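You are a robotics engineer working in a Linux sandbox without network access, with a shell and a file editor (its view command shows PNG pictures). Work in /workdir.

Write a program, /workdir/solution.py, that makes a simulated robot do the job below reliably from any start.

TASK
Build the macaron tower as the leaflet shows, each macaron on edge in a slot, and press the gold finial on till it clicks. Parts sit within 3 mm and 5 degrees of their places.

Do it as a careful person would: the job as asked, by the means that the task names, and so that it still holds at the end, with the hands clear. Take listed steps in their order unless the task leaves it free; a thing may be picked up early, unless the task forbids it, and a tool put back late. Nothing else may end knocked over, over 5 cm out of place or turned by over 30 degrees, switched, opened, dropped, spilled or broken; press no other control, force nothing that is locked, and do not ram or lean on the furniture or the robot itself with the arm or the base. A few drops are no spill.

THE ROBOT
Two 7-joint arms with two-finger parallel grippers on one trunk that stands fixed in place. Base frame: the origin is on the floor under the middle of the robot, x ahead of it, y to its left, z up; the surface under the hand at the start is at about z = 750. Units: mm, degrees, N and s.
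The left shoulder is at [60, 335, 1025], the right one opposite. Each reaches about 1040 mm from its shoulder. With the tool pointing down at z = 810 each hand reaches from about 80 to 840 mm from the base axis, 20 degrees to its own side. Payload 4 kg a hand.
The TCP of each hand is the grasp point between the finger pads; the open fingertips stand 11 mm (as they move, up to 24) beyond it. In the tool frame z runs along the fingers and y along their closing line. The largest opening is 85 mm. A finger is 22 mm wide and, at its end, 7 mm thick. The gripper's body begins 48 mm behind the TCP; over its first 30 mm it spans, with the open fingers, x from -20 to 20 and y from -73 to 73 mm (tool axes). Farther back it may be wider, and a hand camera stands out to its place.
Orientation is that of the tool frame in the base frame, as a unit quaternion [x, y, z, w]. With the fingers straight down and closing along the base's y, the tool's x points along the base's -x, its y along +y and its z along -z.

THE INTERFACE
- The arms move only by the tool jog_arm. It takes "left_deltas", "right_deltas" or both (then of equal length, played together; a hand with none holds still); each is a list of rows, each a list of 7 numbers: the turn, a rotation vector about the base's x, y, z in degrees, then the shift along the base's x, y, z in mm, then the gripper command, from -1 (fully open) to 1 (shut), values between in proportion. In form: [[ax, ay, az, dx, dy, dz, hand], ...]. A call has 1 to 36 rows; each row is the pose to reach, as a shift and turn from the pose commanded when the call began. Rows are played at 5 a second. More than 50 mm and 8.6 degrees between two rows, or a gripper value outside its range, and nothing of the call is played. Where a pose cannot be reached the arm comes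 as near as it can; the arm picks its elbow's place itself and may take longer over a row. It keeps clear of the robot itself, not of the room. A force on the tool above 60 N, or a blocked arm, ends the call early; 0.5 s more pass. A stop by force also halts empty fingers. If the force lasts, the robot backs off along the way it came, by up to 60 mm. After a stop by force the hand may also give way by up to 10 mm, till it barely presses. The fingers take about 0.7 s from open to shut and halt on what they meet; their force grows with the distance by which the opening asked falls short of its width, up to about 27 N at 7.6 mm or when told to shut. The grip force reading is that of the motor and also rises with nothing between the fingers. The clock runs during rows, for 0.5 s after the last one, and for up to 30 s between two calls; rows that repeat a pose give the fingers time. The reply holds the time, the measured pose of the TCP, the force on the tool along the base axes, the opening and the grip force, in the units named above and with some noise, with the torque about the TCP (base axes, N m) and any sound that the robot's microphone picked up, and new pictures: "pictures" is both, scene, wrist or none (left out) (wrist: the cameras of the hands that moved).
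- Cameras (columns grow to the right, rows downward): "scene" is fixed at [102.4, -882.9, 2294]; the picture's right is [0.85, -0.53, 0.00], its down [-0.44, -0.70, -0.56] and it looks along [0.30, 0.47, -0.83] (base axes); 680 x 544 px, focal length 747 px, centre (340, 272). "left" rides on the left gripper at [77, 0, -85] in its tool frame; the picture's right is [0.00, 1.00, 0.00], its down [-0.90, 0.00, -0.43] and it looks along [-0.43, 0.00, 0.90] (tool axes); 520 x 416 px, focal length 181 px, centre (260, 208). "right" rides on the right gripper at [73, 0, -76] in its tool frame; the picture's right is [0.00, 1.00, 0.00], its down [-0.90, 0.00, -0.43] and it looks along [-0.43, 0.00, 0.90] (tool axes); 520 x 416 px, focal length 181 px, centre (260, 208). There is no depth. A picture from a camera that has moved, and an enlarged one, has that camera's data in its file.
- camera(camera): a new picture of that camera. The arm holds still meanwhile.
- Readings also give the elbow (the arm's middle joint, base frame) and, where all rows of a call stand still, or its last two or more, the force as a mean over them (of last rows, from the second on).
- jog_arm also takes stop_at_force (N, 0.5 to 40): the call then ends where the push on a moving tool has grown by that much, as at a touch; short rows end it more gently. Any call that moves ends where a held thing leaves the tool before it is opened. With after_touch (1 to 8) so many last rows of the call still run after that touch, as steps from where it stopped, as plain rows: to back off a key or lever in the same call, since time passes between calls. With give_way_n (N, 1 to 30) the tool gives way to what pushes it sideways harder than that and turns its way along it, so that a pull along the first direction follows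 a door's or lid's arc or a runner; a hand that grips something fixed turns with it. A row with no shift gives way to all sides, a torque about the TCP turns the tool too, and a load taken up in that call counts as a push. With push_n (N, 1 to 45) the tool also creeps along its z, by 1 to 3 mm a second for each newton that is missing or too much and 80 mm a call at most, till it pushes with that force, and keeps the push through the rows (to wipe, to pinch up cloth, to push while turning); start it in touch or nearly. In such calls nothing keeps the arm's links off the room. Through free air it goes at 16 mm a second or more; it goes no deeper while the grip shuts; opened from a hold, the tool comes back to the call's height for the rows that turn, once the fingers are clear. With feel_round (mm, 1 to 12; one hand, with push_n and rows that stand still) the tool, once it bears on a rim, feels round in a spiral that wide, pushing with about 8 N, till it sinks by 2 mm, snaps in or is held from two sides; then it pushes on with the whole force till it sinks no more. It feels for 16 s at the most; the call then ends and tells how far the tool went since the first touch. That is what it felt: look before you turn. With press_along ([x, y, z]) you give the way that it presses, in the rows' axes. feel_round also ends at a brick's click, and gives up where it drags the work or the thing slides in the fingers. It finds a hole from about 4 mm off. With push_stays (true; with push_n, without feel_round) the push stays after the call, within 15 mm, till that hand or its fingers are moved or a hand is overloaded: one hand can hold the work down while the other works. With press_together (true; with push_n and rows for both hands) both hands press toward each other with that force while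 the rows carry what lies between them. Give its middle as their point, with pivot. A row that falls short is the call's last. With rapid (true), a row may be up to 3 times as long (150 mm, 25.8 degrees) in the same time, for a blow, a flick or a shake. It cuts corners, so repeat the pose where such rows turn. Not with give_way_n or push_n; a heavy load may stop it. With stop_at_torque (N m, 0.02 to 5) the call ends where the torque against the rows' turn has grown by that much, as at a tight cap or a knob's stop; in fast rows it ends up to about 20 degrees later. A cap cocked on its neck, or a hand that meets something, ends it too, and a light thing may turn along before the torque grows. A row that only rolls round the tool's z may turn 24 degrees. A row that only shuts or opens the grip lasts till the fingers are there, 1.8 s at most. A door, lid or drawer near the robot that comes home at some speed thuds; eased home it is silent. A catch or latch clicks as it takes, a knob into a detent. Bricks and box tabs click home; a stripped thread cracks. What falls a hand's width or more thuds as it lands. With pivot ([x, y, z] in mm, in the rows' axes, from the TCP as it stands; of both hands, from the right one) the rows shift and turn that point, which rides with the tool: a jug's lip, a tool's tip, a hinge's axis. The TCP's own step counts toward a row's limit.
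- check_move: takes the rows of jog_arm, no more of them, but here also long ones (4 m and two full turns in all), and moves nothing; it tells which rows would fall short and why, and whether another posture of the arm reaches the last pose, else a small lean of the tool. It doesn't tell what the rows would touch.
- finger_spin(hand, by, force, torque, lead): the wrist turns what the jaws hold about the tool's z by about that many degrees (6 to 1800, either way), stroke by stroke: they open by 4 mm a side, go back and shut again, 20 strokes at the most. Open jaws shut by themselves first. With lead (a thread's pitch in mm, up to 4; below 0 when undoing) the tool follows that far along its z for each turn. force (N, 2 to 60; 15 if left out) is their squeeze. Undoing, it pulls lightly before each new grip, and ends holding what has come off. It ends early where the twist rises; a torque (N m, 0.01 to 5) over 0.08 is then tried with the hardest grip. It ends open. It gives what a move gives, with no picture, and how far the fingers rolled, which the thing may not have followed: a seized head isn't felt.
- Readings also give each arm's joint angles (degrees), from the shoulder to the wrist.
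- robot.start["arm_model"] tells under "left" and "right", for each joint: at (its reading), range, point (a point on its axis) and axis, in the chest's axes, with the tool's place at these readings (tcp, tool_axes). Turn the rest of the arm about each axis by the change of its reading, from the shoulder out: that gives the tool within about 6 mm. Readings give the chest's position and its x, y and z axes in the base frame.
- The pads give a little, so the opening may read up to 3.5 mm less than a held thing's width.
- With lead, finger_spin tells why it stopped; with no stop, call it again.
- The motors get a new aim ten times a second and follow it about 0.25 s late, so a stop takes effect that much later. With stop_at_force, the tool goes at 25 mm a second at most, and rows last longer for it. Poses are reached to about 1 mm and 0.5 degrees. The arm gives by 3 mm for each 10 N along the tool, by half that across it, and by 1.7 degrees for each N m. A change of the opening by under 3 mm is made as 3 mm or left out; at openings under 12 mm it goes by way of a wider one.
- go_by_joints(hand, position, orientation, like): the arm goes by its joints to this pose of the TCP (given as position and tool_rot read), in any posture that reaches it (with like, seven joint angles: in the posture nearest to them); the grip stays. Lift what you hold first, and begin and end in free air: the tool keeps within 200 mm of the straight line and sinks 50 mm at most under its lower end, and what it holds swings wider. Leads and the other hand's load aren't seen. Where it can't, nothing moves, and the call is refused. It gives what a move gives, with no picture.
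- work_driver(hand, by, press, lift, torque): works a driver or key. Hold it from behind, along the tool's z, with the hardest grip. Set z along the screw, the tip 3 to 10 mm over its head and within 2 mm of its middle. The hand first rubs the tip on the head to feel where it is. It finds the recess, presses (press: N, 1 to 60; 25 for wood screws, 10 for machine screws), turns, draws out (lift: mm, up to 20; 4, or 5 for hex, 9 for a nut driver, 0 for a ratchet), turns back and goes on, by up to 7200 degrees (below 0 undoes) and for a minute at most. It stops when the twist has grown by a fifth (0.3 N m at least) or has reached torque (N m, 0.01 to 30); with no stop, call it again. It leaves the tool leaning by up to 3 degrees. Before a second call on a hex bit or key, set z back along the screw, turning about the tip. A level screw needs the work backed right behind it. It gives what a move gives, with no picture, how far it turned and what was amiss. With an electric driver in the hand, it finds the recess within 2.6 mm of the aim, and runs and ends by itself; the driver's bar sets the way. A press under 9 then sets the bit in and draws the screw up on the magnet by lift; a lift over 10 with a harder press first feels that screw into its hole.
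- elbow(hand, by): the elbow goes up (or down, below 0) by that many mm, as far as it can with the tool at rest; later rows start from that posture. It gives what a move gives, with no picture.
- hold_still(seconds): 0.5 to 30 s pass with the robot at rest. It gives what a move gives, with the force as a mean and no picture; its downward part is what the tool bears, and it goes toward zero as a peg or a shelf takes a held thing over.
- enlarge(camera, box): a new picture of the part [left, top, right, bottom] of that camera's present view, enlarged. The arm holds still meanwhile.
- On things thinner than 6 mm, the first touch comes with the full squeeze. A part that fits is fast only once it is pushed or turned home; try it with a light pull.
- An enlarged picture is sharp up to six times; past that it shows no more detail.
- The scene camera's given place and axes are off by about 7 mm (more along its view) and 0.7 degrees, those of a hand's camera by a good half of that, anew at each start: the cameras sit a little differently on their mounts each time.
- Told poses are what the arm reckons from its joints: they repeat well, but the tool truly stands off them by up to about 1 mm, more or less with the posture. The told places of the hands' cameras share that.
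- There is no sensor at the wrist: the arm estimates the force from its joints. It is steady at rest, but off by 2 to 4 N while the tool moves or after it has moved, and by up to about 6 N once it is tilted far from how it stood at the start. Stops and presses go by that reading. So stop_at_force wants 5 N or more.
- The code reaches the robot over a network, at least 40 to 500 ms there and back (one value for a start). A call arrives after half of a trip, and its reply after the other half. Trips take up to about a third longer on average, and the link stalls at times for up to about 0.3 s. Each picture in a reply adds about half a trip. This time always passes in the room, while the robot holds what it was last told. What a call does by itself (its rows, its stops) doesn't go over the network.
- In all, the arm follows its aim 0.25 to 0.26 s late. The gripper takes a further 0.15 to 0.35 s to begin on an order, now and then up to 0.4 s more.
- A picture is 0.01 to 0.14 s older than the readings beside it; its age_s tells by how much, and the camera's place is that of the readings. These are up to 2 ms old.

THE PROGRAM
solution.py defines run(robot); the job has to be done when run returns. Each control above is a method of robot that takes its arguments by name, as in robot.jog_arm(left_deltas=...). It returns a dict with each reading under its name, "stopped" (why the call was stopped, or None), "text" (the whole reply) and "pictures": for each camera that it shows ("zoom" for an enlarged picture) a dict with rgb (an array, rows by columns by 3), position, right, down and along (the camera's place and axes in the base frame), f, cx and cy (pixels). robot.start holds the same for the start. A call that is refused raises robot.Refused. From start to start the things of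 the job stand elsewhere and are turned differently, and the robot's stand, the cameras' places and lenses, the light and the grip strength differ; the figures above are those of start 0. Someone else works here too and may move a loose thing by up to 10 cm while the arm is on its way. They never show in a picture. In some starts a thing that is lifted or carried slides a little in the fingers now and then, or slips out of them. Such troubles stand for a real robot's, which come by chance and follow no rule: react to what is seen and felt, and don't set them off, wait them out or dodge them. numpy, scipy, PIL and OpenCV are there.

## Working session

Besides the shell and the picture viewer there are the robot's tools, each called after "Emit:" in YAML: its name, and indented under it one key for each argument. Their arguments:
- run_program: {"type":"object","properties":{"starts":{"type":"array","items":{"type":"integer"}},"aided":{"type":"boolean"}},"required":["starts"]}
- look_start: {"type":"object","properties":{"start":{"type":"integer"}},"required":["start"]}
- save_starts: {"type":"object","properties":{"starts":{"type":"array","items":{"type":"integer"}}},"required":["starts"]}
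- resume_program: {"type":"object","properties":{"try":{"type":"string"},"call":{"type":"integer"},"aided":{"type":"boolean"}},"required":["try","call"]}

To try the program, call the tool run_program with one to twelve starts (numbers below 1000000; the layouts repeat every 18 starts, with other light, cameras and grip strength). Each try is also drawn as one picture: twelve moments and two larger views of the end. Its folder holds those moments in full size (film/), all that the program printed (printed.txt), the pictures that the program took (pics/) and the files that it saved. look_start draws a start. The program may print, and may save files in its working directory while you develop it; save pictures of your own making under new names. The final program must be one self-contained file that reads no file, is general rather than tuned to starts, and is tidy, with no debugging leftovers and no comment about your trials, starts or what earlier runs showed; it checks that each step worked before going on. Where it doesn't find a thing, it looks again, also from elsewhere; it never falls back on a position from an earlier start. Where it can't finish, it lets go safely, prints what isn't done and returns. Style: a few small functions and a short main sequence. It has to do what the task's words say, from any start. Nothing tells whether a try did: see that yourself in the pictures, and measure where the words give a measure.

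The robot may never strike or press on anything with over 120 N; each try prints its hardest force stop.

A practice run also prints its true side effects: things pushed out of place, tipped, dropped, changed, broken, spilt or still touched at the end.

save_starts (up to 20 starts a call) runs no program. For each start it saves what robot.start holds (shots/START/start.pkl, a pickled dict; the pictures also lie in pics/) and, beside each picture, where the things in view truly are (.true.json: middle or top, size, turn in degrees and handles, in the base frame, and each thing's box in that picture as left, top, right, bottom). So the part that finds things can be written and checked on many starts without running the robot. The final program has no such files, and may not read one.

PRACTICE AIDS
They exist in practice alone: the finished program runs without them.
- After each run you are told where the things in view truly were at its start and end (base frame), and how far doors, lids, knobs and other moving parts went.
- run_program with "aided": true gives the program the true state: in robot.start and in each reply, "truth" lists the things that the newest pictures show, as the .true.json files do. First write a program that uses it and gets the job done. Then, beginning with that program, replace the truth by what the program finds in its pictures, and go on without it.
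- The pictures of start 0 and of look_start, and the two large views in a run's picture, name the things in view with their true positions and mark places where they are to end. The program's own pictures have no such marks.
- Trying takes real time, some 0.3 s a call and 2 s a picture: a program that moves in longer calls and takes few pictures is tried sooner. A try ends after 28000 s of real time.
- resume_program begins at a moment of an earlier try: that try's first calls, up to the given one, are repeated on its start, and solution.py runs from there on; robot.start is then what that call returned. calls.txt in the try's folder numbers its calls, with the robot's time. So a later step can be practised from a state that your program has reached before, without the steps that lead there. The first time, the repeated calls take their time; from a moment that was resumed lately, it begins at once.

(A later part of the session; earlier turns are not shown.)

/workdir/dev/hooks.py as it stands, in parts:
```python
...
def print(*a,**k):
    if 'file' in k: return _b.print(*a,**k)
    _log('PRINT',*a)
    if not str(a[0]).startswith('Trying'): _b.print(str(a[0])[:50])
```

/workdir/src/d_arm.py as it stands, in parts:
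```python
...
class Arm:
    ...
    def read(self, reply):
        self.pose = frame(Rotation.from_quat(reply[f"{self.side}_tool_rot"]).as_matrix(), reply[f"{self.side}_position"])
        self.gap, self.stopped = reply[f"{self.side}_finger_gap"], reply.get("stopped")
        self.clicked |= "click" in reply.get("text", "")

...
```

```bash
cd /workdir && cat src/e_plan.py dev/hooks.py dev/build.sh
```

```text
# ---------------------------------------------------------------- planning

SLACK, DEEPEST = 14, 10  # how much wider than a part the fingers open, and how far at most they reach past its grip point


class Relief:
    """The height of everything on the table, to the millimetre. The wall and the leaflet lie beyond the outermost parts."""
    CORNER = np.array([100, -900])

    def __init__(self, parts, racks):
        self.heights = np.full((1200, 1800), TABLE, np.float32)
        bodies = [body for part in parts for body in part.bodies()]
        far, left = self.cells(np.maximum(np.vstack(bodies).max(0) + 20, [920, 515, 0]))
        for part in parts:
            for slot in slot_frames(part.kind) if part.kind.slots else []:
                bodies += [apply(part.pose @ slot, box(*sides)) for sides in SLOT_WALLS]
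        bodies += [outline + WALL * Z for outline in racks]
        for body in sorted(bodies, key=lambda points: points[:, 2].max()):
            cv2.fillConvexPoly(self.heights, cv2.convexHull(self.cells(body)[:, ::-1].copy()), float(body[:, 2].max()))
        self.heights = maximum_filter(self.heights, 5)
        self.heights[far:], self.heights[:, left:] = 2000, 2000

    def cells(self, points):
        return np.int32(np.clip(np.rint(points[..., :2] - self.CORNER), 0, np.array(self.heights.shape) - 1))

    def headroom(self, poses, width):
        """How far the hand, opening from this width, could sink from each pose before it touches something."""
        boxes = zip(hand_boxes(width + 9, width + SLACK), [4, 4, 8, 8, 16, 16, 22, 18, 36])
        hand = np.vstack([box(*sides, spacing) for sides, spacing in boxes])
        points = hand @ np.swapaxes(poses[..., :3, :3], -1, -2) + poses[..., None, :3, 3]
        return np.min(points[..., 2] - self.heights[tuple(np.moveaxis(self.cells(points), -1, 0))], -1)

    def free_spot(self, radius):
        """The clear spot nearest to where both hands work with ease."""
        spots = box((400, 700), (-420, 420), (TABLE, TABLE), 10)
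        room = cv2.distanceTransform(np.uint8(self.heights < TABLE + 1), cv2.DIST_L2, 3)[tuple(self.cells(spots).T)]
        return spots[np.argmin(np.linalg.norm(spots[:, :2] - [450, 0], axis=1) + 20 * np.maximum(radius - room, 0))]


@dataclass
class Plan:
    cost: float
    arm: Arm = None
    part: Part = None
    grasp: np.ndarray = None  # the tool in the part's frame
    width: float = 0
    seat: int = 0


def grasps(part):
    """Ways to take a part: tool poses in its frame with the fingertips at its grip point, the width, the least depth."""
    kind, spins = part.kind, turn(Z, np.arange(0, 360, 5))
    families = [((spins[::2, None] @ turn(Y, np.arange(0, 360, 5))).reshape(-1, 4, 4), kind.width, 3.5)]
    if kind in MACARONS:
        families.insert(0, (np.r_[spins @ turn(X, 90), spins @ turn(X, -90)], THICKNESS, -3))
    for turns, width, least in families:
        rise = (part.pose @ turns)[:, 2]
        usable = (abs(rise[:, 1]) < abs(rise[:, 1]).min() + .06) & (abs(rise[:, 1]) < .6) & (rise[:, 2] < -.45)
        if usable.any():
            yield shift(kind.grip * Z) @ turns[usable] @ shift(-finger_tip(width) * Z), width, least


def effort(arm, tools):
    """The strain of working at these poses and of backing away from them, plus a dislike for leaning."""
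    lean = np.degrees(np.arccos(np.clip(-tools[..., 2, 2], -1, 1)))
    steepest = np.where(tools[..., 2, 3] > TABLE + 90, 42, 65)  # a hand that leans far judges the tower's pegs badly
    return arm.strain(tools) + .3 * arm.strain(shift(60 * Z) @ tools) + np.where(lean < steepest, (lean / 65) ** 2, np.inf)


def depth_left(relief, tools, width):
    """How much farther along its axis the open hand could go."""
    return (relief.headroom(tools, width) - 1.5) / np.maximum(-tools[..., 2, 2], .5)


def plan_move(arm, part, goals, relief):
    """The best grasp with which this arm can take the part and put it into one of the goal poses."""
    for ways, width, least in grasps(part):
        costs = effort(arm, part.pose @ ways)
        ways, costs = ways[np.isfinite(costs)], costs[np.isfinite(costs)]
        depths = np.minimum(depth_left(relief, part.pose @ ways, width), DEEPEST)
        ways, costs, depths = ways[depths > least], costs[depths > least], depths[depths > least]
        costs = costs[:, None] + effort(arm, goals @ ways[:, None]) + .15 * (DEEPEST - depths[:, None])
        order = np.argsort(costs, axis=None)[:min(np.isfinite(costs).sum(), 3000)]
        for first in range(0, len(order), 250):
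            way, goal = np.unravel_index(order[first:first + 250], costs.shape)
            depth = np.minimum(depths[way], depth_left(relief, shift(part.kind.drop * Z) @ goals[goal] @ ways[way], width))
            total = np.where(depth > least, costs[way, goal] + .15 * (depths[way] - depth), np.inf)
            best = total.argmin()
            if np.isfinite(total[best]):
                return Plan(total[best], arm, part, ways[way[best]] @ shift(depth[best] * Z), width)
    return Plan(np.inf)


def plan_delivery(arm, goals, relief):
    """The index of the goal pose that this arm best gives the part it holds, or None."""
    tools = goals @ inverse(arm.held.pose)
    costs = effort(arm, tools)
    shortfall = np.maximum(-relief.headroom(tools, arm.gap), 0)
    costs = np.where(shortfall < arm.held.kind.drop + 2, costs + .5 * shortfall, np.inf)
    return costs.argmin() if np.isfinite(costs.min()) else None




# ======== practice hooks ========
import sys as _sys, time as _time, pickle as _pickle, traceback as _tb, os as _os
np.set_printoptions(suppress=True,precision=1,linewidth=220)
_S={'n':0,'t':0,'truth':[],'robot':None,'fits':[],'pic':None}
def _log(*a):
    with open('log.txt','a') as f: print(f"{_S['t']:.0f}s #{_S['n']}",*a,file=f)
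def _true(kind,p):
    T=[t for t in _S['truth'] if kind.name in t['name']]
    return min(T,key=lambda t:np.linalg.norm(np.array(t['centre'])-p)) if T else None
def _mid(kind,pose):
    z={'base':9.4,'large tier':14.4,'small tier':14.4,'column':26.5,'finial':29}.get(kind.name,0); return apply(pose,z*Z)
def _cmp(kind,pose):
    p=_mid(kind,pose); t=_true(kind,p); ax=pose[:3,2]
    s=f"{kind.name} {p} tilt {np.degrees(np.arccos(min(1,ax[2]))):.1f} az {np.degrees(np.arctan2(ax[1],ax[0])):.0f}"+(f" yaw {np.degrees(np.arctan2(pose[1,0],pose[0,0])):.1f}" if kind.slots else '')
    if t:
        s+=f" | err {p-t['centre']} tyaw {t['yaw']} ttilt {t['tilt']}"
        if kind.slots: m=360/kind.slots; s+=f" dyaw {(np.degrees(np.arctan2(pose[1,0],pose[0,0]))-t['yaw']+90+m/2)%m-m/2:.1f}"
    return s
class _Robot:
    def __init__(s,r): s._r=r; s.start=r.start; s.Refused=r.Refused
    def __getattr__(s,name):
        def call(**k):
            _S['n']+=1
            try: r=getattr(s._r,name)(**k)
            except s.Refused as e: _log('REFUSED',name,e,{a:np.round(b) for a,b in k.items() if a in('position','like')}); raise
            _S['t']=r.get('t',_S['t'])
            if name in('camera','enlarge'):
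                if name=='camera': _S['truth']=list(r.get('truth',[]))
                else: _S['truth']=_S['truth']+list(r.get('truth',[]))
            else:
                side=k.get('hand') or ('left' if 'left_deltas' in k else 'right')
                extra={a:v for a,v in r.items() if not a.startswith(('left','right','chest')) and a not in('t','text','truth','pictures','stopped')}
                _log('   ',name[:3],side[0],np.array(r[side+'_position']),'F',r[side+'_wrist_force'],'gap',r[side+'_finger_gap'],r[side+'_grip_force'],'q',np.round(r[side+'_joint angles']).astype(int),'elb',int(r[side+'_elbow'][1]),k.get('stop_at_force',''),r['stopped'] or '',extra or '',[l for l in r['text'].split('\n') if any(w in l for w in('click','thud','sound','crack'))] or '')
            return r
        return call
_view=Arm.view
def _view2(self,picture,masked=True):
    v=_view(self,picture,masked); v.src=dict(picture={k:x for k,x in picture.items() if k!='rgb'},eye=self.eye,grey=self.grey,tool=self.pose,gap=self.gap,side=self.side,n=_S['n'],held=self.held and (self.held.kind.name,self.held.pose),masked=masked); return v
Arm.view=_view2
_look=Arm.look
def _look2(self):
    v=_look(self); _S['fits'].append(dict(who='wide',caller=_sys._getframe(1).f_code.co_name,truth=list(_S['truth']),**v.src)); return v
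Arm.look=_look2
_fit=fit
def fit(view,kind,pose,spreads,axes=np.eye(4)):
    out=_fit(view,kind,pose,spreads,axes); who=_sys._getframe(1).f_code.co_name
    if who not in('best_fit','<listcomp>'):
        d=offset(inverse(axes)@pose@shift(kind.grip*Z),inverse(axes)@out[0]@shift(kind.grip*Z))
        _log('FIT',who,f'{out[1]:.2f}',len(match(view,kind,out[0],2)[0]),'d',d,_cmp(kind,out[0]))
        _S['fits'].append(dict(who=who,kind=kind.name,guess=pose,pose=out[0],share=out[1],spreads=spreads,axes=axes,true=_true(kind,_mid(kind,out[0])),**view.src))
    return out
_best_fit=best_fit
def best_fit(view,guesses,spreads):
    part,share=_best_fit(view,guesses,spreads); _log('SEE',f'{share:.2f}',len(match(view,part.kind,part.pose,2)[0]),_cmp(part.kind,part.pose))
    _S['fits'].append(dict(who='see',kind=part.kind.name,guess=guesses[0].pose,pose=part.pose,share=share,spreads=spreads,axes=np.eye(4),true=_true(part.kind,_mid(part.kind,part.pose)),**view.src)); return part,share
def _wrap(name,show):
    f=globals()[name]
    def g(*a,**k):
        t=_time.process_time(); r=f(*a,**k); _log(name.upper(),show(r,*a),f'cpu {_time.process_time()-t:.1f}'); return r
    globals()[name]=g
def _tool(T): return f"lean {np.degrees(np.arccos(-T[2,2])):.0f} camz {T[2,0]:.2f} head {np.degrees(np.arctan2(T[1,0],T[0,0])):.0f}"
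_wrap('choose',lambda p,job,kind,seats:f"{kind.name} {p.arm.side} cost {p.cost:.2f} seat {p.seat} at {p.part.grip_point()} {_tool(p.part.pose@p.grasp)} width {p.width} depth {finger_tip(p.width)-(inverse(p.grasp)@np.r_[0,0,kind.grip,1])[2]:.1f}")
_wrap('plan_delivery',lambda i,arm,goals,relief:None if i is None else _tool(goals[i]@inverse(arm.held.pose)))
_wrap('calibrate',lambda b,job,arm:f"{offset(np.eye(4),arm.eye)} {_cmp(BASE,b.pose)}")
_wrap('survey',lambda r,job:f"missing {[k.name for k in set(LEAFLET) if job.missing(k)]}")
_wrap('lower',lambda r,arm,tool:f"short {r:.1f} off {offset(tool,arm.pose)}")
_init=Trouble.__init__
def _tinit(self,*a): _log('TROUBLE',*a); _init(self,*a)
Trouble.__init__=_tinit
_run=run
def run(robot):
    r=_Robot(robot)
    try: _run(r)
    except Exception: _log(_tb.format_exc()); raise
    finally: _pickle.dump(_S['fits'],open('fits.pkl','wb'))
import builtins as _b
def print(*a,**k):
    if 'file' in k: return _b.print(*a,**k)
    _log('PRINT',*a)
    if not str(a[0]).startswith('Trying'): _b.print(str(a[0])[:50])
#!/bin/bash
cd /workdir; cat src/[a-z]_*.py > solution.py
if [ "$1" != final ]; then cat dev/hooks.py $@ >> solution.py; fi
python3 -c "import ast;ast.parse(open('solution.py').read())" && wc -l solution.py
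```

```bash
cd /workdir && cat src/f_job.py
```

```text
# ---------------------------------------------------------------- finding the parts

# A fit's leeway along and about the axes: of the base for a part at rest or just set, of the tool for a held one.
AT_REST, JUST_SET, IN_HAND = (10, 10, .1, .1, .1, 15), (2, 2, 1, 3, 3, 4), (3, .3, 3, 1, 8, 1)
LOOKOUTS = [[(540, 100, -90), (540, 370, -90)], [(600, -20, 0), (640, 330, 0), (430, 200, -140)]]  # x, y outward, heading
CALIBRATION = [(-100, 15, 12, (45, 0, 160)), (100, 15, 12, (45, 0, 160)), (0, 30, 0, (20, 0, 160)),
               (0, 5, 0, (45, 90, 190)), (0, 5, 0, (45, -90, 190)), (0, 5, 0, (35, 0, 95))]  # heading, tilt, lean, base in the tool frame


class Job:
    """What is known of the table."""

    def __init__(self, robot):
        self.arms = [Arm(robot, "left"), Arm(robot, "right")]
        self.refusal = robot.Refused
        self.tower, self.loose, self.racks = [], [], []

    def top_plate(self):
        return [part for part in self.tower if part.kind.slots][-1]

    def relief(self):
        return Relief(self.tower + self.loose, self.racks)

    def safe_height(self):
        return max([TABLE + 70] + [part.bodies()[-1][:, 2].max() for part in self.tower]) + 115

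    def missing(self, kind):
        known = self.tower + self.loose + [arm.held for arm in self.arms if arm.held]
        return LEAFLET.count(kind) - sum(part.kind is kind for part in known)

    def park(self, arm):
        pose = pointing(arm.mirror * [370, 370, TABLE + 330], 0)
        if np.linalg.norm(offset(arm.pose, pose)) > 10:
            arm.travel(pose, self.safe_height())

    def go(self, arm, pose):
        self.park(next(other for other in self.arms if other is not arm))
        arm.travel(arm.within_reach(pose), self.safe_height())


def find_plate(arm, wide, kind, height, leeway=1):
    spot = likeliest_ring(wide, kind, height)
    guesses = [Part(kind, shift(spot) @ turn(Z, heading)) for heading in range(0, 360 // kind.slots, 10)]
    part, share = best_fit(arm.look_at(guesses[0]), guesses, (10, 10, leeway, .1, .1, 15))
    return part if share > .55 else None


def identify(job, arm, wide, colour, point):
    """The part that shows as a blob of this colour at this point, or None."""
    camera, guesses = wide.pose[:3, 3], []
    in_rack = any(cv2.pointPolygonTest(np.float32(outline[:, :2]), tuple(point[:2]), True) > -15 for outline in job.racks)
    for kind in {kind for kind in LEAFLET if kind.colour == colour}:
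        for tilt, height in [(90, RACK + SEAT)] if in_rack and kind in MACARONS else kind.stances:
            spot = camera + (point - camera) * (TABLE + height - camera[2]) / (point[2] - camera[2])
            for heading in range(0, 180 if kind in MACARONS else 360, 45) if tilt else [0]:
                guesses.append(Part(kind, resting(kind, (tilt, height), spot, heading)))
    view = arm.look_at(guesses[0])
    part, share = best_fit(view, guesses, AT_REST)
    return part if share > .5 and stands_out(view, part) else None


def take_stock(job, arm):
    """Adds what the arm's camera shows to the loose parts."""
    def is_new(point):
        return all(np.linalg.norm((point - part.grip_point())[:2]) > 24 for part in job.tower + job.loose)
    wide = arm.look()
    job.racks += find_racks(wide)
    for kind in (LARGE, SMALL):
        part = job.missing(kind) and find_plate(arm, wide, kind, TABLE + kind.stances[0][1] - HUB)
        if part:
            job.loose.append(part)
    for colour in ("purple", "teal", "white", "gold"):
        for point in blobs(wide, colour)[:10]:
            if is_new(point) and any(job.missing(kind) > 0 for kind in LEAFLET if kind.colour == colour):
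                part = identify(job, arm, wide, colour, point)
                if part and is_new(part.grip_point()):
                    job.loose.append(part)


def survey(job):
    """Finds the loose parts afresh, from further lookouts if the first ones don't show them all."""
    job.loose, job.racks = [], []
    for lookouts in LOOKOUTS:
        for arm in job.arms:
            for x, y, heading in lookouts:
                if any(job.missing(kind) > 0 for kind in LEAFLET):
                    job.go(arm, pointing(arm.mirror * [x, y, TABLE + 320], heading * arm.mirror[1]))
                    take_stock(job, arm)


def find_base(job, arm):
    """Takes the table's colour as grey, then finds the base, with its x at the slot that faces the robot."""
    for x, y, heading in sum(LOOKOUTS, []):
        job.go(arm, pointing(arm.mirror * [x, y - 60, TABLE + 320], heading * arm.mirror[1]))
        arm.grey = np.ones(3, np.float32)
        wide = arm.look()
        pixels = wide.project(box((400, 850), (-400, 400), (TABLE, TABLE), 10))
        columns, rows = np.int32(pixels[wide.sample("clear", pixels) > .5]).T
        arm.grey = np.median(wide.rgb[rows, columns], 0)
        base = find_plate(arm, arm.view(arm.picture), BASE, TABLE + BASE.stances[0][1] - HUB, 20)
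        if base:
            return Part(BASE, min(base.pose @ look_alikes(BASE), key=lambda pose: pose[0, 0]))
    raise Trouble("the base is not to be seen")


def calibrate(job, arm):
    """Works out how the camera sits on the hand by looking at the base from several sides. Gives the base."""
    base, sights = find_base(job, arm), []
    middle = resting(BASE, BASE.stances[0], base.pose[:3, 3], 0)[:3, 3]
    bearing = twist(X, (middle - arm.shoulder) * [1, 1, 0], Z)
    for heading, tilt, lean, seen_at in CALIBRATION:
        attitude = turn(Z, bearing) @ turn(Y, -tilt) @ pointing([0, 0, 0], heading * arm.mirror[1], lean)
        job.go(arm, shift(middle) @ attitude @ shift(-np.array(seen_at)))
        found = find_plate(arm, arm.look(), BASE, middle[2], 20)
        if not found or np.linalg.norm(found.pose[:2, 3] - base.pose[:2, 3]) > 30:
            raise Trouble("the base is no longer where it was")
        view = arm.look_at(found)
        matched = match(view, BASE, found.pose, 2)
        sights.append((view, view.pose, shift(middle) @ turn(Z, twist(X, found.pose[:3, 0], Z)), [column[matched[0][:, 2] == 0] for column in matched]))

    def errors(by):
        for view, mount, _, _ in sights:
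            view.pose = mount @ nudged(np.eye(4), by[:6])
        return np.concatenate([misses(view, shift(by[6:]) @ pose, matched) for view, _, pose, matched in sights])
    by = np.zeros(9)
    for tolerance in (10, 3, 1):
        by = solve(errors, by, (20, 20, 20, 3, 3, 3, 30, 30, .01), tolerance)
    arm.eye = arm.eye @ nudged(np.eye(4), by[:6])
    arm.look()
    pose = frame(base.pose[:3, :3], middle + by[6:])
    return Part(BASE, fit(arm.look_at(Part(BASE, pose)), BASE, pose, (1, 1, .1, .1, .1, 5))[0])


def check_grip(arm):
    """Measures how the held part sits in the fingers."""
    part = Part(arm.held.kind, arm.pose @ arm.held.pose)
    arm.look()
    pose, share = fit(arm.look_at(part, masked=False), part.kind, part.pose, IN_HAND, arm.pose)
    slide = offset(part.pose @ shift(part.kind.grip * Z), pose @ shift(part.kind.grip * Z))
    if share > .3 and np.linalg.norm(slide) > (2.5 if part.kind is COLUMN else 0):
        arm.held.pose = inverse(arm.pose) @ pose


def check_tower(job, arm):
    """Measures the top plate anew and lets the rest of the tower follow it; tells whether it was where expected."""
    top, wide = job.top_plate(), arm.look()
    pose, share = fit(arm.look_at(top), top.kind, top.pose, (3, 3, .3, .1, .1, 2))
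    if share < .42:
        found = find_plate(arm, wide, top.kind, top.pose[2, 3])
        if not found:
            raise Trouble("the tower is not where it was")
        pose = min(found.pose @ look_alikes(top.kind), key=lambda alike: np.linalg.norm(offset(top.pose, alike)))
    change = pose @ inverse(top.pose)
    for part in job.tower:
        part.pose = change @ part.pose
    return share >= .42


# ---------------------------------------------------------------- moving the parts

ASIDES = np.r_[[[0, 0, 0]], circle(1.8, 0, 5)[[0, 2, 4, 1, 3]]]  # where to try when a part does not go in


def seats_for(job, kind):
    """Where parts of this kind belong, in the frame of the top plate. The tiers' first slots line up with the base's."""
    top = job.top_plate()
    if kind in MACARONS:
        return list(slot_frames(top.kind) @ shift(SEAT * Z) @ turn(X, 90))
    if kind.slots:
        return [shift(STOREY * Z) @ turn(Z, twist(top.pose[:3, 0], job.tower[0].pose[:3, 0], Z))]
    return [shift(HUB * Z)]


def table_poses(job, kind, stance):
    """Poses at a free spot from which a part is easily taken again."""
    spot = job.relief().free_spot(70 + kind.ring / 2)
    return np.vstack([resting(kind, stance, spot, heading) @ look_alikes(kind)[::1 if kind.slots else 2] for heading in range(120, 241, 20)])


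def choose(job, kind, seats):
    """Shares the parts out among the seats and plans the easiest move; failing that, a move to a better spot."""
    relief, parts = job.relief(), [part for part in job.loose if part.kind is kind]
    def best(part, goals):
        return min((plan_move(arm, part, goals, relief) for arm in job.arms), key=lambda plan: plan.cost)
    plans = [[best(part, job.top_plate().pose @ seat @ look_alikes(kind)) for seat in seats] for part in parts]
    costs = np.reshape([[min(plan.cost, 1e3) for plan in row] for row in plans], (len(parts), len(seats)))
    for row, seat in sorted(zip(*linear_sum_assignment(costs)), key=lambda pair: costs[pair]):
        if np.isfinite(plans[row][seat].cost):
            plans[row][seat].seat = seat
            return plans[row][seat]
    for stance in kind.stances[:2]:
        for part in parts:
            plan = best(part, table_poses(job, kind, stance))
            if np.isfinite(plan.cost):
                return plan
    raise Trouble(f"no {kind.name} is in sight and within reach")


def lower(arm, tool):
    """Feels its way down to a tool pose; gives how far above it the hand was stopped."""
    if not arm.jog(shift(17 * Z) @ tool, stop_at_force=9):
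        arm.jog(tool, step=2, stop_at_force=8)
    return arm.pose[2, 3] - tool[2, 3]


def pick(job, plan):
    arm, part = plan.arm, plan.part
    job.go(arm, shift(20 * Z) @ part.pose @ plan.grasp @ shift((-120 if part.kind.slots else -55) * Z))
    arm.fingers(plan.width + SLACK)
    arm.look()
    part.pose, share = fit(arm.look_at(part), part.kind, part.pose, AT_REST)
    if share < .5:
        raise Trouble(f"the {part.kind.name} is not where it was")
    tool = part.pose @ plan.grasp
    arm.jog(shift(40 * Z) @ tool)
    if lower(arm, tool) > 2.5:
        raise Trouble(f"the fingers met something on the way to the {part.kind.name}")
    arm.fingers(plan.width - (1.8 if part.kind in MACARONS else 9))
    if abs(arm.gap - plan.width) > 3:
        arm.fingers(plan.width + SLACK)
        raise Trouble(f"the fingers missed the {part.kind.name}")
    job.loose.remove(part)
    arm.held = Part(part.kind, inverse(arm.pose) @ part.pose)
    arm.jog(shift(45 * Z) @ arm.pose, step=12)
    check_grip(arm)


def let_go(arm):
    arm.held = None
    arm.fingers(arm.gap + SLACK - 2)
    arm.jog(shift(45 * Z) @ arm.pose, step=12)


def put_on_table(job, arm):
    kind, relief = arm.held.kind, job.relief()
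    for stance in kind.stances[:2]:
        goals = table_poses(job, kind, stance)
        index = plan_delivery(arm, goals, relief)
        if index is not None:
            job.go(arm, shift(60 * Z) @ goals[index] @ inverse(arm.held.pose))
            check_grip(arm)
            lower(arm, goals[index] @ inverse(arm.held.pose))
            let_go(arm)
            job.loose.append(Part(kind, goals[index]))
            return
    raise Trouble(f"there is no way to put the {kind.name} down")


def tower_outlook(job, tool, kind):
    """A pose, turned like this one, from which the camera sees the top plate past a held part."""
    pose = frame(tool[:3, :3], job.top_plate().pose[:3, 3]) @ shift([-125, 0, -180] if kind.slots else [-45, 0, -150])
    return shift(max(tool[2, 3] + 50 - pose[2, 3], 0) * Z) @ pose


def press_home(job):
    """Presses the finial down with an edge of the shut fingertips until it clicks."""
    top = job.tower[-1].grip_point() + FINIAL.width / 2 * Z
    tools = [pointing(top, heading, lean) @ shift([9, 0, -finger_tip(0)]) for heading in range(-90, 91, 15) for lean in (10, 20, 30, 40)]
    arm, tool = min(((arm, tool) for arm in job.arms for tool in tools), key=lambda pair: effort(*pair))
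    job.go(arm, shift(30 * Z) @ tool)
    arm.fingers(0)
    arm.jog(shift(10 * Z) @ tool, stop_at_force=9)
    arm.jog(shift(-12 * Z) @ tool, step=.7, stop_at_force=36)
    arm.jog(shift(30 * Z) @ tool)
    if not any(arm.clicked for arm in job.arms):
        raise Trouble("the finial did not click")


def put_on_tower(job, arm, seat, aside):
    """Sets the held part into a seat; tells whether the arm can do so the way it holds the part."""
    kind = arm.held.kind
    index = plan_delivery(arm, job.top_plate().pose @ seat @ look_alikes(kind), job.relief())
    if index is None:
        return False
    def tool():
        return job.top_plate().pose @ seat @ look_alikes(kind)[index] @ inverse(arm.held.pose)
    job.go(arm, tower_outlook(job, tool(), kind))
    if not check_tower(job, arm):
        return put_on_tower(job, arm, seat, aside)
    check_grip(arm)
    arm.jog(arm.within_reach(shift((50 if kind in MACARONS else 28) * Z) @ tool()))
    arm.jog(shift(28 * Z) @ tool())
    check_grip(arm)
    spare = np.clip(1.5 - job.relief().headroom(tool(), arm.gap), 1, kind.drop + 2) if kind.drop else -.5
    short = lower(arm, shift(aside + spare * Z) @ tool())
    if short > (9 if kind is FINIAL else 3):
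        arm.jog(shift(30 * Z) @ arm.pose)
        raise Trouble(f"the {kind.name} did not go in")
    outlook = tower_outlook(job, arm.pose, PURPLE)
    let_go(arm)
    arm.jog(arm.within_reach(shift(30 * Z) @ outlook))
    goal = job.top_plate().pose @ seat
    arm.look()
    pose, share = fit(arm.look_at(Part(kind, goal)), kind, goal, (2, 2, 1, .1, .1, 4) if kind.slots else JUST_SET)
    if share < .4:
        raise Trouble(f"the {kind.name} is not in its place")
    job.tower.append(Part(kind, pose if kind.slots else goal))
    return True


def add_part(job, kind, seats):
    """Fills one of the seats with a part of this kind."""
    plan, asides = None, None
    for _ in range(12):
        try:
            if not (plan and plan.arm.held):
                plan, asides = choose(job, kind, seats), itertools.cycle(ASIDES)
                pick(job, plan)
            if put_on_tower(job, plan.arm, seats[plan.seat], next(asides)):
                del seats[plan.seat]
                return
            put_on_table(job, plan.arm)
        except (Trouble, job.refusal) as trouble:
            print(f"Trying again: {trouble}.")
            if not (plan and plan.arm.held):
                survey(job)
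    raise Trouble(f"the {kind.name} could not be set")


def run(robot):
    job, seats = Job(robot), []
    try:
        for arm in job.arms:
            job.tower = [calibrate(job, arm)]
        survey(job)
        for kind in LEAFLET[1:]:
            seats = seats or seats_for(job, kind)
            add_part(job, kind, seats)
        press_home(job)
        print("The tower is built.")
    except (Trouble, robot.Refused) as trouble:
        print(f"Stopped: {trouble}. Not done:", ", ".join(kind.name for kind in LEAFLET[len(job.tower):]))
    for arm in job.arms:
        if arm.held:
            put_on_table(job, arm)
        job.park(arm)
```

```bash
cd /workdir && cat dev/lg dev/exp_go2.py | cut -c1-250; ls runs | tail -20; dev/lg 015_start13 185 235 m | cut -c1-260
```

```text
#!/bin/bash
# lg run from to [m]
awk -v a=$2 -v b=$3 '{n=substr($2,2)+0} n>=a && n<=b' /workdir/runs/$1/log.txt | grep -v ' SEE ' | if [ -z "$4" ]; then grep -v '#[0-9]*     '; else cat; fi | sed -E 's/^[0-9]+s //; s/ +/ /g; s/ cpu [0-9.]+//; s/ q \[[^]]*\] elb -?[0-9]+//; s/ macaro

def _fk(arm,robot,q):
    m=robot.start['arm_model'][arm.side]; T=frame(np.array(m['tool_axes']).T,m['tcp'])
    for i in range(6,-1,-1):
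        p=np.array(m['point'][i]); T=shift(p)@turn(np.array(m['axis'][i]),q[i]-m['at'][i])@shift(-p)@T
    return shift(np.array(robot.start['chest position']))@T
def _run(robot):
    robot.start=dict(robot.start); robot.start['arm_model']={'left': {'at': [1.7, 20.89, -38.03, 81.57, 12.85, 82.0, 140.3], 'range': [[-175.0, 175.0], [-126.0, 126.0], [-175.0, 175.0], [2.0, 145.0], [-175.0, 175.0], [-117.0, 117.0], [-175.0, 175.0]]
    job=Job(robot); L,R=job.arms
    def go(arm,q,like=True,d=0):
        T=_fk(arm,robot,q); T=shift(np.array(d)*np.ones(3))@T
        k=dict(hand=arm.side,position=T[:3,3].tolist(),orientation=Rotation.from_matrix(T[:3,:3]).as_quat().tolist())
        if like: k['like']=list(map(float,q))
        try: arm.read(robot.go_by_joints(**k)); return 'ok '+str(np.round(arm.reply[arm.side+'_joint angles']).astype(int))
        except robot.Refused as e: return 'REF'
    arm=L; a=np.array([7,37,0,55,0,88,-8.]); b=np.array([10,41,0,54,-28,73,-110.])
    _log(list(robot.start.keys()))
    for d in ([0,0,0],[0,0,-2.5],[0,0,10],[0,0,30],[-30,0,30],[-60,0,60],[0,60,0],[0,150,0],[0,0,-30],[0,0,-50]):
        r=go(arm,b,d=d); _log('B',d,r)
        if r!='REF': _log('back',go(arm,a))
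    for s in (.25,.5,.75,1): _log('step',s,go(arm,a+(b-a)*s))
011_start1
011_start2
011_start3
011_start4
011_start5
011_start6
011_start7
011_start9
012_start0
012_start1
012_start2
012_start3
013_start2
014_start2
015_start13
015_start14
015_start2
015_start4
015_start5
015_start8
#187 go_ l [ 369.3 370. 1079.8] F [-0.3, -2.5, 0.1] gap 25.0 0.0 
#188 go_ r [ 573.1 2.7 1069.1] F [0.9, -0.5, -0.8] gap 85.0 0.2 
#191 go_ r [ 640.2 -330.5 1069.9] F [0.4, 0.5, -1.0] gap 85.0 0.1 
#193 go_ r [ 430.3 -199.8 1070.3] F [0.9, -0.4, -0.8] gap 85.0 0.0 
#195 SURVEY missing ['column', 'finial']
#195 CHOOSE purple left cost 1.16 seat 4 at [562.7 115.6 780. ] lean 0 camz 0.00 head -5 width 26 depth 3.2
#196 go_ r [ 369.9 -370.4 1080. ] F [1.5, -0.7, 0.6] gap 85.0 0.0 
#197 go_ l [563.1 115.4 934.3] F [-2.1, 0.2, 0.2] gap 25.0 0.0 
#198 jog l [562.3 116.1 876.2] F [-0.1, -1.7, 1.1] gap 25.0 0.1 
#199 jog l [562. 115.6 876.3] F [-1.4, -1.2, 2.1] gap 41.0 0.1 
#201 FIT pick 0.86 86 d [-0.2 0.5 -0. 0. -0. 0.4] purple [562.5 116.1 780. ] tilt 90.0 az 85 | err [ 0.5 0.1 -0. ] tyaw -5.0 ttilt 90
#202 jog l [562.6 116.6 840. ] F [-0.6, -1.8, 1.2] gap 41.0 0.0 
#203 jog l [563. 116.3 817.1] F [-0.8, -1.7, 2.0] gap 41.0 0.1 9 
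#204 jog l [562.4 115.6 800.8] F [-0.9, -0.4, 2.9] gap 41.0 0.0 8 
#204 LOWER short 0.4 off [-0.1 -0.5 0.4 -0.2 0.2 -0.2]
#205 jog l [562.4 115.4 800.9] F [-1.2, -0.5, 0.8] gap 24.6 0.0 
#206 jog l [561.9 115.5 846. ] F [0.1, -1.1, -0.1] gap 25.0 0.0 
#208 FIT check_grip 0.32 64 d [ 0.9 -0.2 2.4 -0.6 0. -0.4] purple [562.9 116.4 822.7] tilt 90.6 az 86 | err [ 0.9 0.4 42.7] tyaw -5.0 ttilt 90
#208 PLAN_DELIVERY lean 10 camz 0.17 head -76
#209 jog l [561.9 115.4 935.3] F [-0.7, -1.2, -0.8] gap 25.0 0.1 
#210 go_ l [702.9 111.4 934.4] F [-3.1, -1.1, -0.5] gap 24.6 0.1 
#211 jog l [701.9 111.7 904.5] F [-1.7, -1.3, 2.8] gap 24.6 0.1 
#213 FIT check_tower 0.85 206 d [ 2.3 1.1 -0.2 0. -0. 0.1] base [723.6 44.5 773.5] tilt 0.1 az -73 yaw 176.3 | err [0.6 0.5 0.5] tyaw -94.0 ttilt 0 dyaw 0.3
#215 FIT check_grip 0.00 64 d [-0. 0. -0. -0. 0. 0.] purple [704.2 107.1 881.7] tilt 90.1 az 14 | err [142.2 -8.9 101.7] tyaw -5.0 ttilt 90
#216 jog l [704.7 116.4 856.9] F [-1.2, -1.2, 0.9] gap 25.0 0.0 
#217 jog l [703.5 117.2 835.5] F [-2.2, -0.3, 0.1] gap 24.6 0.0 
#219 FIT check_grip 0.00 64 d [ 0. 0. 0. 0. -0. 0.] purple [705.8 112.7 812.7] tilt 90.0 az 14 | err [143.8 -3.3 32.7] tyaw -5.0 ttilt 90
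#220 jog l [703.8 116.2 825.3] F [-1.4, -0.2, 0.4] gap 24.6 0.0 9 
#221 jog l [704.5 117.4 807.1] F [-2.2, -1.3, 1.5] gap 24.6 0.1 8 
#221 LOWER short -0.9 off [ 0.5 0.6 -0.9 -0.3 0.1 0.1]
#222 jog l [704.5 117.3 807.2] F [-1.9, -1.3, 1.6] gap 36.3 0.1 
#223 jog l [704.5 117.1 852.3] F [-1.8, -0.9, -0.6] gap 36.3 0.1 
#224 jog l [704.8 112.5 933.9] F [-1.6, -0.5, -0.2] gap 36.3 0.1 
#226 FIT put_on_tower 0.00 86 d [0. 0. 0. 0. 0. 0.] purple [706.4 112.3 784.2] tilt 90.0 az 14 | err [144.4 -3.7 4.2] tyaw -5.0 ttilt 90
#226 TROUBLE the purple is not in its place
#227 go_ l [ 539. 100.3 1070.7] F [0.1, -0.1, 0.4] gap 36.3 0.0 
```

```bash
cd /workdir && dev/lg 015_start4 670 720 m | cut -c1-260
```

```text
#671 FIT check_grip 0.93 75 d [ 0.3 -0.4 0.1 0.4 0.6 -0.4] finial [823.8 -89.3 809. ] tilt 86.3 az -127
#671 PLAN_DELIVERY lean 40 camz -0.65 head -85
#672 jog r [ 809.3 -107.9 1047.4] F [-0.3, -0.7, -3.6] gap 31.3 29.4 
#673 REFUSED go_by_joints it found no way there; nothing moved {'position': array([ 584., -66., 1047.]), 'like': array([ 7., 36., 0., 69., -42., 78., -81.])}
#674 go_ r [ 699.9 -79.2 1040.3] F [1.6, -0.2, -4.5] gap 31.3 29.3 
#675 go_ r [ 584.6 -65.6 1046.8] F [1.5, 0.4, -3.7] gap 31.3 28.9 
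#676 jog r [ 583.5 -66.1 1035.2] F [1.0, -0.7, -3.4] gap 31.3 29.2 
#678 FIT check_tower 0.61 196 d [-1.5 1.8 0.1 0. 0. -1. ] small tier [575. -1.5 906.1] tilt 0.1 az -76 yaw 169.9 | err [-1. 0.5 0.1] tyaw 21.0 ttilt 0 dyaw -1.1
#680 FIT check_grip 0.92 77 d [-0.1 0.3 -0.9 -0.9 -1.6 0.8] finial [ 582. -57.3 1012.1] tilt 2.4 az -50
#681 jog r [575.9 -10.1 992.2] F [0.0, -0.1, -2.9] gap 31.3 29.5 
#682 jog r [576.8 -9.6 991.9] F [0.2, 0.0, -2.9] gap 31.3 30.1 
#684 FIT check_grip 0.96 75 d [-0. 0.1 -0.4 -0. -0.5 0. ] finial [575.9 -1.6 968.8] tilt 0.7 az -68
#685 jog r [574.9 -9.2 980.5] F [0.0, 0.8, -2.8] gap 31.3 29.0 9 
#686 jog r [576. -9.4 965.9] F [0.6, 0.2, 1.2] gap 31.3 30.0 8 
#686 LOWER short 2.5 off [ 0.1 -0. 2.5 0. -0.1 0.2]
#687 jog r [576.2 -9.3 963.3] F [0.3, 0.5, -2.4] gap 44.0 0.0 
#688 jog r [ 576.3 -10.3 1008.6] F [1.1, -0.3, -3.0] gap 44.0 0.2 
#689 jog r [ 577.7 -58.9 1067.5] F [1.1, 0.8, -4.5] gap 44.0 0.0 
#691 FIT put_on_tower 0.96 83 d [ 0.2 0.6 0.9 -1. -0. -0. ] finial [575.2 -1.2 941.6] tilt 0.9 az 89
#692 jog r [ 577.9 -58.5 1083.9] F [1.1, 0.0, -3.8] gap 44.0 0.2 
#693 go_ r [ 578. 1.7 1085.2] F [0.0, 0.3, -1.2] gap 44.0 0.0 
#694 jog r [ 578.4 1.6 1024.2] F [-0.2, -1.2, 0.6] gap 44.0 0.0 
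#695 jog r [ 578.3 1.7 1024.5] F [-0.1, -1.4, 0.7] gap 0.0 24.0 
#696 jog r [ 578.5 1.4 1004.6] F [-0.2, -0.8, 0.5] gap 0.0 23.7 9 
#697 jog r [579.9 2.7 995.1] F [-0.7, -1.4, 14.4] gap 0.0 20.3 36 
#698 jog r [ 577.5 0.7 1012.5] F [-0.1, -1.4, -0.3] gap 0.0 24.3 
#698 TROUBLE the finial did not click
#699 jog r [ 577.2 0.8 1085.1] F [-0.8, -1.0, -0.8] gap 0.0 24.2 
#700 go_ r [ 369.9 -369.9 1084.6] F [0.2, -0.1, 0.4] gap 0.0 24.1 
#701 jog r [ 370.1 -369.7 1080.2] F [0.4, -0.2, 0.7] gap 0.0 24.4 
```

```bash
cd /workdir && cat > dev/grips.py <<'E'
import re,sys,glob
for run in sys.argv[1:]:
    L=open(f'runs/{run}/log.txt').read().split('\n')
    for i,l in enumerate(L):
        if ' CHOOSE ' in l and 'macaron' in l:
            m=re.search(r'#(\d+) CHOOSE (\w+) macaron (\w+).*lean (\d+) camz (\S+).*width (\S+) depth (\S+)',l)
            out=[]
            for j in range(i+1,min(i+30,len(L))):
                if 'LOWER' in L[j]:
                    off=L[j].split('off')[1].split('cpu')[0]
                    for k in (1,2):
                        g=re.search(r'gap (\S+) (\S+)',L[j+k]); out.append(g.groups() if g else None)
                    s=[re.search(r'check_grip (\S+)',x).group(1) for x in L[j:j+8] if 'FIT check_grip' in x][:1]
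                    print(run,m.groups(),re.sub(' +',' ',off)[:18],out,s, 'LEFT' if 'left the tool' in ' '.join(L[j:j+20]) else ''); break
E
python3 dev/grips.py 015_start13 015_start5 015_start4 015_start2 | tr -d "'" 
```

```text
015_start13 (121, purple, left, 0, 0.00, 26, 3.2)  [-0.2 0.5 -0.4 -0 [(27.7, 0.1), None] [] LEFT
015_start13 (195, purple, left, 0, 0.00, 26, 3.2)  [-0.1 -0.5 0.4 -0 [(24.6, 0.0), (25.0, 0.0)] [0.32] 
015_start13 (267, purple, left, 0, -0.00, 26, 3.2)  [-0.1 0.3 -0.4 -0 [(25.7, 5.7), (25.7, 5.2)] [0.81] 
015_start13 (298, purple, right, 0, 0.00, 26, 3.2)  [-0.3 0.6 -0.5 0. [(26.1, 4.7), (26.1, 5.6)] [0.88] 
015_start13 (329, purple, left, 0, -0.00, 26, 3.2)  [ 0. -0.2 0.4 0.1 [(25.7, 5.4), (25.7, 4.7)] [0.83] 
015_start13 (360, purple, left, 0, 0.00, 26, 3.2)  [ 0.3 0.4 0.2 0.1 [(24.6, 0.0), (24.6, 0.0)] [0.03] 
015_start13 (433, purple, left, 0, 0.00, 26, 3.2)  [ 0. 0. -0.1 -0.3 [(24.6, 0.1), (24.6, 0.0)] [0.03] 
015_start13 (510, purple, left, 0, 0.00, 26, 3.2)  [ 0.2 0.2 0.1 -0. [(24.6, 0.1), (24.6, 0.0)] [0.17] 
015_start13 (586, purple, left, 0, 0.00, 26, 3.2)  [-0.4 0. 0.2 -0.  [(24.6, 0.0), (24.6, 0.0)] [0.03] 
015_start13 (660, purple, left, 0, 0.00, 26, 3.2)  [-0. 0.2 -0.2 -0. [(24.6, 0.0), (24.6, 0.2)] [0.19] 
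015_start13 (736, purple, left, 0, 0.00, 26, 3.2)  [ 0.1 0.1 -0.1 -0 [(24.6, 0.1), (24.6, 0.1)] [0.17] 
015_start13 (812, purple, left, 0, 0.00, 26, 3.2)  [ 0.2 -0.2 -0.1 - [(24.6, 0.1), (24.6, 0.0)] [0.03] 
015_start13 (889, purple, left, 0, 0.00, 26, 3.2)  [-0. -0.2 0.3 -0. [(24.6, 0.0), (24.6, 0.0)] [0.02] 
015_start13 (963, purple, left, 0, 0.00, 26, 3.2)  [ 0. 0.1 -0.6 -0. [(24.6, 0.8), (24.6, 0.0)] [0.19] 
015_start13 (1038, purple, left, 0, 0.00, 26, 3.2)  [ 0.1 -0.6 -0.5 0 [(24.2, 0.1), (24.2, 0.0)] [0.19] 
015_start13 (1110, purple, left, 0, 0.00, 26, 3.2)  [ 0.4 0.3 -0.4 -0 [(24.2, 0.0), (24.2, 0.2)] [0.13] 
015_start13 (1185, purple, left, 0, 0.00, 26, 3.2)  [ 0.1 -0.1 0.2 0. [(24.2, 0.0), (24.2, 0.0)] [0.17] 
015_start5 (117, purple, left, 0, 0.00, 26, 3.2)  [ 0.8 -0.1 -0.2 0 [(23.1, 32.4), (24.4, 0.0)] [] LEFT
015_start5 (185, purple, left, 0, 0.00, 26, 3.2)  [ 0.7 0. 0.1 0.1  [(26.0, 4.4), (26.0, 3.9)] [0.77] 
015_start5 (216, purple, left, 0, 0.00, 26, 3.2)  [ 0.5 -0.1 -0. 0. [(24.4, 0.1), (24.4, 0.1)] [0.20] 
015_start5 (285, purple, left, 0, 0.00, 26, 3.2)  [ 0.2 -0.3 -0.1 0 [(24.4, 0.1), (24.4, 0.0)] [0.18] 
015_start5 (361, purple, left, 0, -0.00, 26, 3.2)  [ 0.5 -0.1 0.5 0. [(24.4, 0.0), (24.4, 0.2)] [0.18] 
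015_start5 (437, purple, left, 0, -0.00, 26, 3.2)  [ 0.5 -0.5 -0.7 0 [(24.4, 0.0), (24.4, 0.0)] [0.18] 
015_start5 (509, purple, left, 0, 0.00, 26, 3.2)  [ 0.5 0.7 -0.2 0. [(24.4, 0.2), (24.4, 0.1)] [0.17] 
015_start5 (582, purple, left, 0, 0.00, 26, 3.2)  [ 0.4 0.1 -0.4 -0 [(24.4, 0.1), (24.4, 0.0)] [0.17] 
015_start5 (658, purple, left, 0, 0.00, 26, 3.2)  [-0.1 0.6 -0. -0. [(24.4, 0.0), (24.4, 0.0)] [0.02] 
015_start5 (734, purple, left, 0, -0.00, 26, 3.2)  [ 0.1 0.4 -0. -0. [(26.0, 4.2), (26.0, 3.7)] [0.86] 
015_start5 (765, purple, right, 0, 0.00, 26, 3.2)  [ 0.4 -0.6 -0.2 0 [(25.5, 5.1), (25.5, 4.8)] [0.85] 
015_start5 (796, purple, left, 0, 0.00, 26, 3.2)  [ 0.2 -0.1 -0.2 0 [(24.4, 0.1), (24.4, 0.0)] [0.19] 
015_start5 (868, purple, left, 0, 0.00, 26, 3.2)  [ 0.3 0.1 -0.2 -0 [(24.4, 0.0), (24.4, 0.0)] [0.17] 
015_start5 (945, purple, left, 0, 0.00, 26, 3.2)  [ 0.3 0.3 -0.4 -0 [(24.4, 0.0), (24.4, 0.1)] [0.17] 
015_start5 (1017, purple, left, 0, 0.00, 26, 3.2)  [-0. -0.2 0.3 0.2 [(24.4, 0.3), (24.4, 0.1)] [0.18] 
015_start5 (1090, purple, left, 0, 0.00, 26, 3.2)  [-0. -0.8 -0.8 0. [(24.4, 0.0), (24.4, 0.1)] [0.05] 
015_start5 (1166, purple, left, 0, 0.00, 26, 3.2)  [ 0.6 -0.1 -0. 0. [(24.4, 0.0), (24.4, 0.0)] [0.17] 
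015_start5 (1241, purple, left, 0, 0.00, 26, 3.2)  [ 0.4 -0.3 -0.2 0 [(24.4, 0.1), (24.4, 0.0)] [0.17] 
015_start5 (1316, purple, left, 0, 0.00, 26, 3.2)  [ 0.2 0. -0.7 0.1 [(24.4, 0.3), (24.4, 0.1)] [0.19] 
015_start5 (1390, purple, left, 0, 0.00, 26, 3.2)  [ 0.4 0.4 -0.3 0. [(24.4, 0.2), (24.4, 0.0)] [0.17] 
015_start5 (1463, purple, left, 0, 0.00, 26, 3.2)  [ 0.6 -0. -0.3 -0 [(24.4, 0.0), (24.4, 0.2)] [0.03] 
015_start5 (1537, purple, left, 0, 0.00, 26, 3.2)  [ 0.2 0.4 0.2 0.3 [(24.4, 0.0), (24.4, 0.0)] [0.18] 
015_start5 (1612, purple, left, 0, 0.00, 26, 3.2)  [ 0.3 0.1 -0.5 -0 [(24.4, 0.0), (24.4, 0.0)] [0.18] 
015_start4 (114, purple, left, 0, -0.00, 26, 3.2)  [-0.1 -0.4 0.2 0. [(25.9, 3.6), (25.9, 3.8)] [0.86] 
015_start4 (145, purple, right, 0, 0.00, 26, 3.2)  [ 0.1 -0.1 0.5 0. [(25.7, 4.4), (25.7, 3.7)] [0.82] 
015_start4 (176, purple, left, 0, -0.00, 26, 3.2)  [-0.3 1. -0.8 -0. [(25.9, 4.0), (25.9, 3.0)] [0.83] 
015_start4 (207, purple, left, 0, -0.00, 26, 3.2)  [-0.3 0.2 0.1 0.1 [(25.9, 4.0), (25.9, 3.7)] [0.86] 
015_start4 (237, purple, right, 0, -0.00, 26, 3.2)  [ 0.1 -0.5 0.9 0. [(25.9, 3.6), (25.9, 2.9)] [0.81] 
015_start4 (381, teal, right, 0, 0.00, 26, 3.2)  [ 0.5 -0.2 -0.3 0 [(25.7, 4.0), (25.7, 3.4)] [0.78] 
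015_start4 (412, teal, left, 0, -0.00, 26, 3.2)  [ 0.4 -0.3 -0.7 - [(25.7, 3.1), (25.7, 3.8)] [0.84] 
015_start4 (443, teal, left, 0, -0.00, 26, 3.2)  [-0.1 -0.6 -0.5 - [(25.9, 3.2), (25.9, 3.5)] [0.83] 
015_start4 (473, teal, right, 0, -0.00, 26, 3.2)  [ 0.4 -0.2 -0. -0 [(25.7, 3.6), (25.7, 3.3)] [0.81] 
015_start4 (567, white, right, 0, 0.00, 26, 3.2)  [ 0.1 -0.3 -0.1 0 [(25.9, 3.7), (25.9, 3.5)] [0.84] 
015_start4 (597, white, right, 0, -0.00, 26, 3.2)  [ 0.1 -0. -0.4 0. [(25.9, 3.4), (25.7, 3.4)] [0.84] 
015_start4 (627, white, left, 0, 0.00, 26, 3.2)  [ 0. 0.1 0.5 -0.3 [(25.9, 3.8), (25.9, 3.5)] [0.78] 
015_start2 (122, purple, left, 0, -0.00, 26, 3.2)  [ 0.4 -0.1 -0.2 - [(25.6, 4.3), (25.6, 4.3)] [0.84] 
015_start2 (153, purple, left, 0, 0.00, 26, 3.2)  [ 0.1 -0.7 -0.8 - [(25.9, 3.8), (25.9, 3.8)] [0.86] 
015_start2 (183, purple, left, 0, -0.00, 26, 3.2)  [ 0.7 -0.8 -0. -0 [(25.6, 3.8), (25.6, 3.8)] [0.87] 
015_start2 (213, purple, right, 5, 0.09, 26, 2.3)  [ 0.1 -0.4 0.1 0. [(25.6, 3.8), (25.6, 4.8)] [0.88] 
015_start2 (244, purple, right, 10, 0.17, 26, 1.3)  [-0.1 -0.3 -0. 0. [(25.9, 3.6), (25.9, 4.2)] [0.89] 
015_start2 (337, teal, left, 0, 0.00, 26, 3.2)  [0.7 0.2 0.4 0.3  [(25.6, 3.8), (25.6, 4.5)] [0.83] 
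015_start2 (367, teal, right, 0, -0.00, 40, 3.9)  [ 0.4 -0.5 0.4 0. [(40.0, 3.2), (40.0, 2.9)] [0.79] 
015_start2 (398, teal, left, 0, 0.00, 26, 3.2)  [-0.3 0. -0.1 -0. [(25.9, 3.0), (25.9, 2.6)] [0.83] 
015_start2 (429, teal, right, 0, -0.00, 26, 2.7)  [ 0.5 0.1 0.4 -0. [(25.6, 3.3), (25.6, 3.3)] [0.83] 
```

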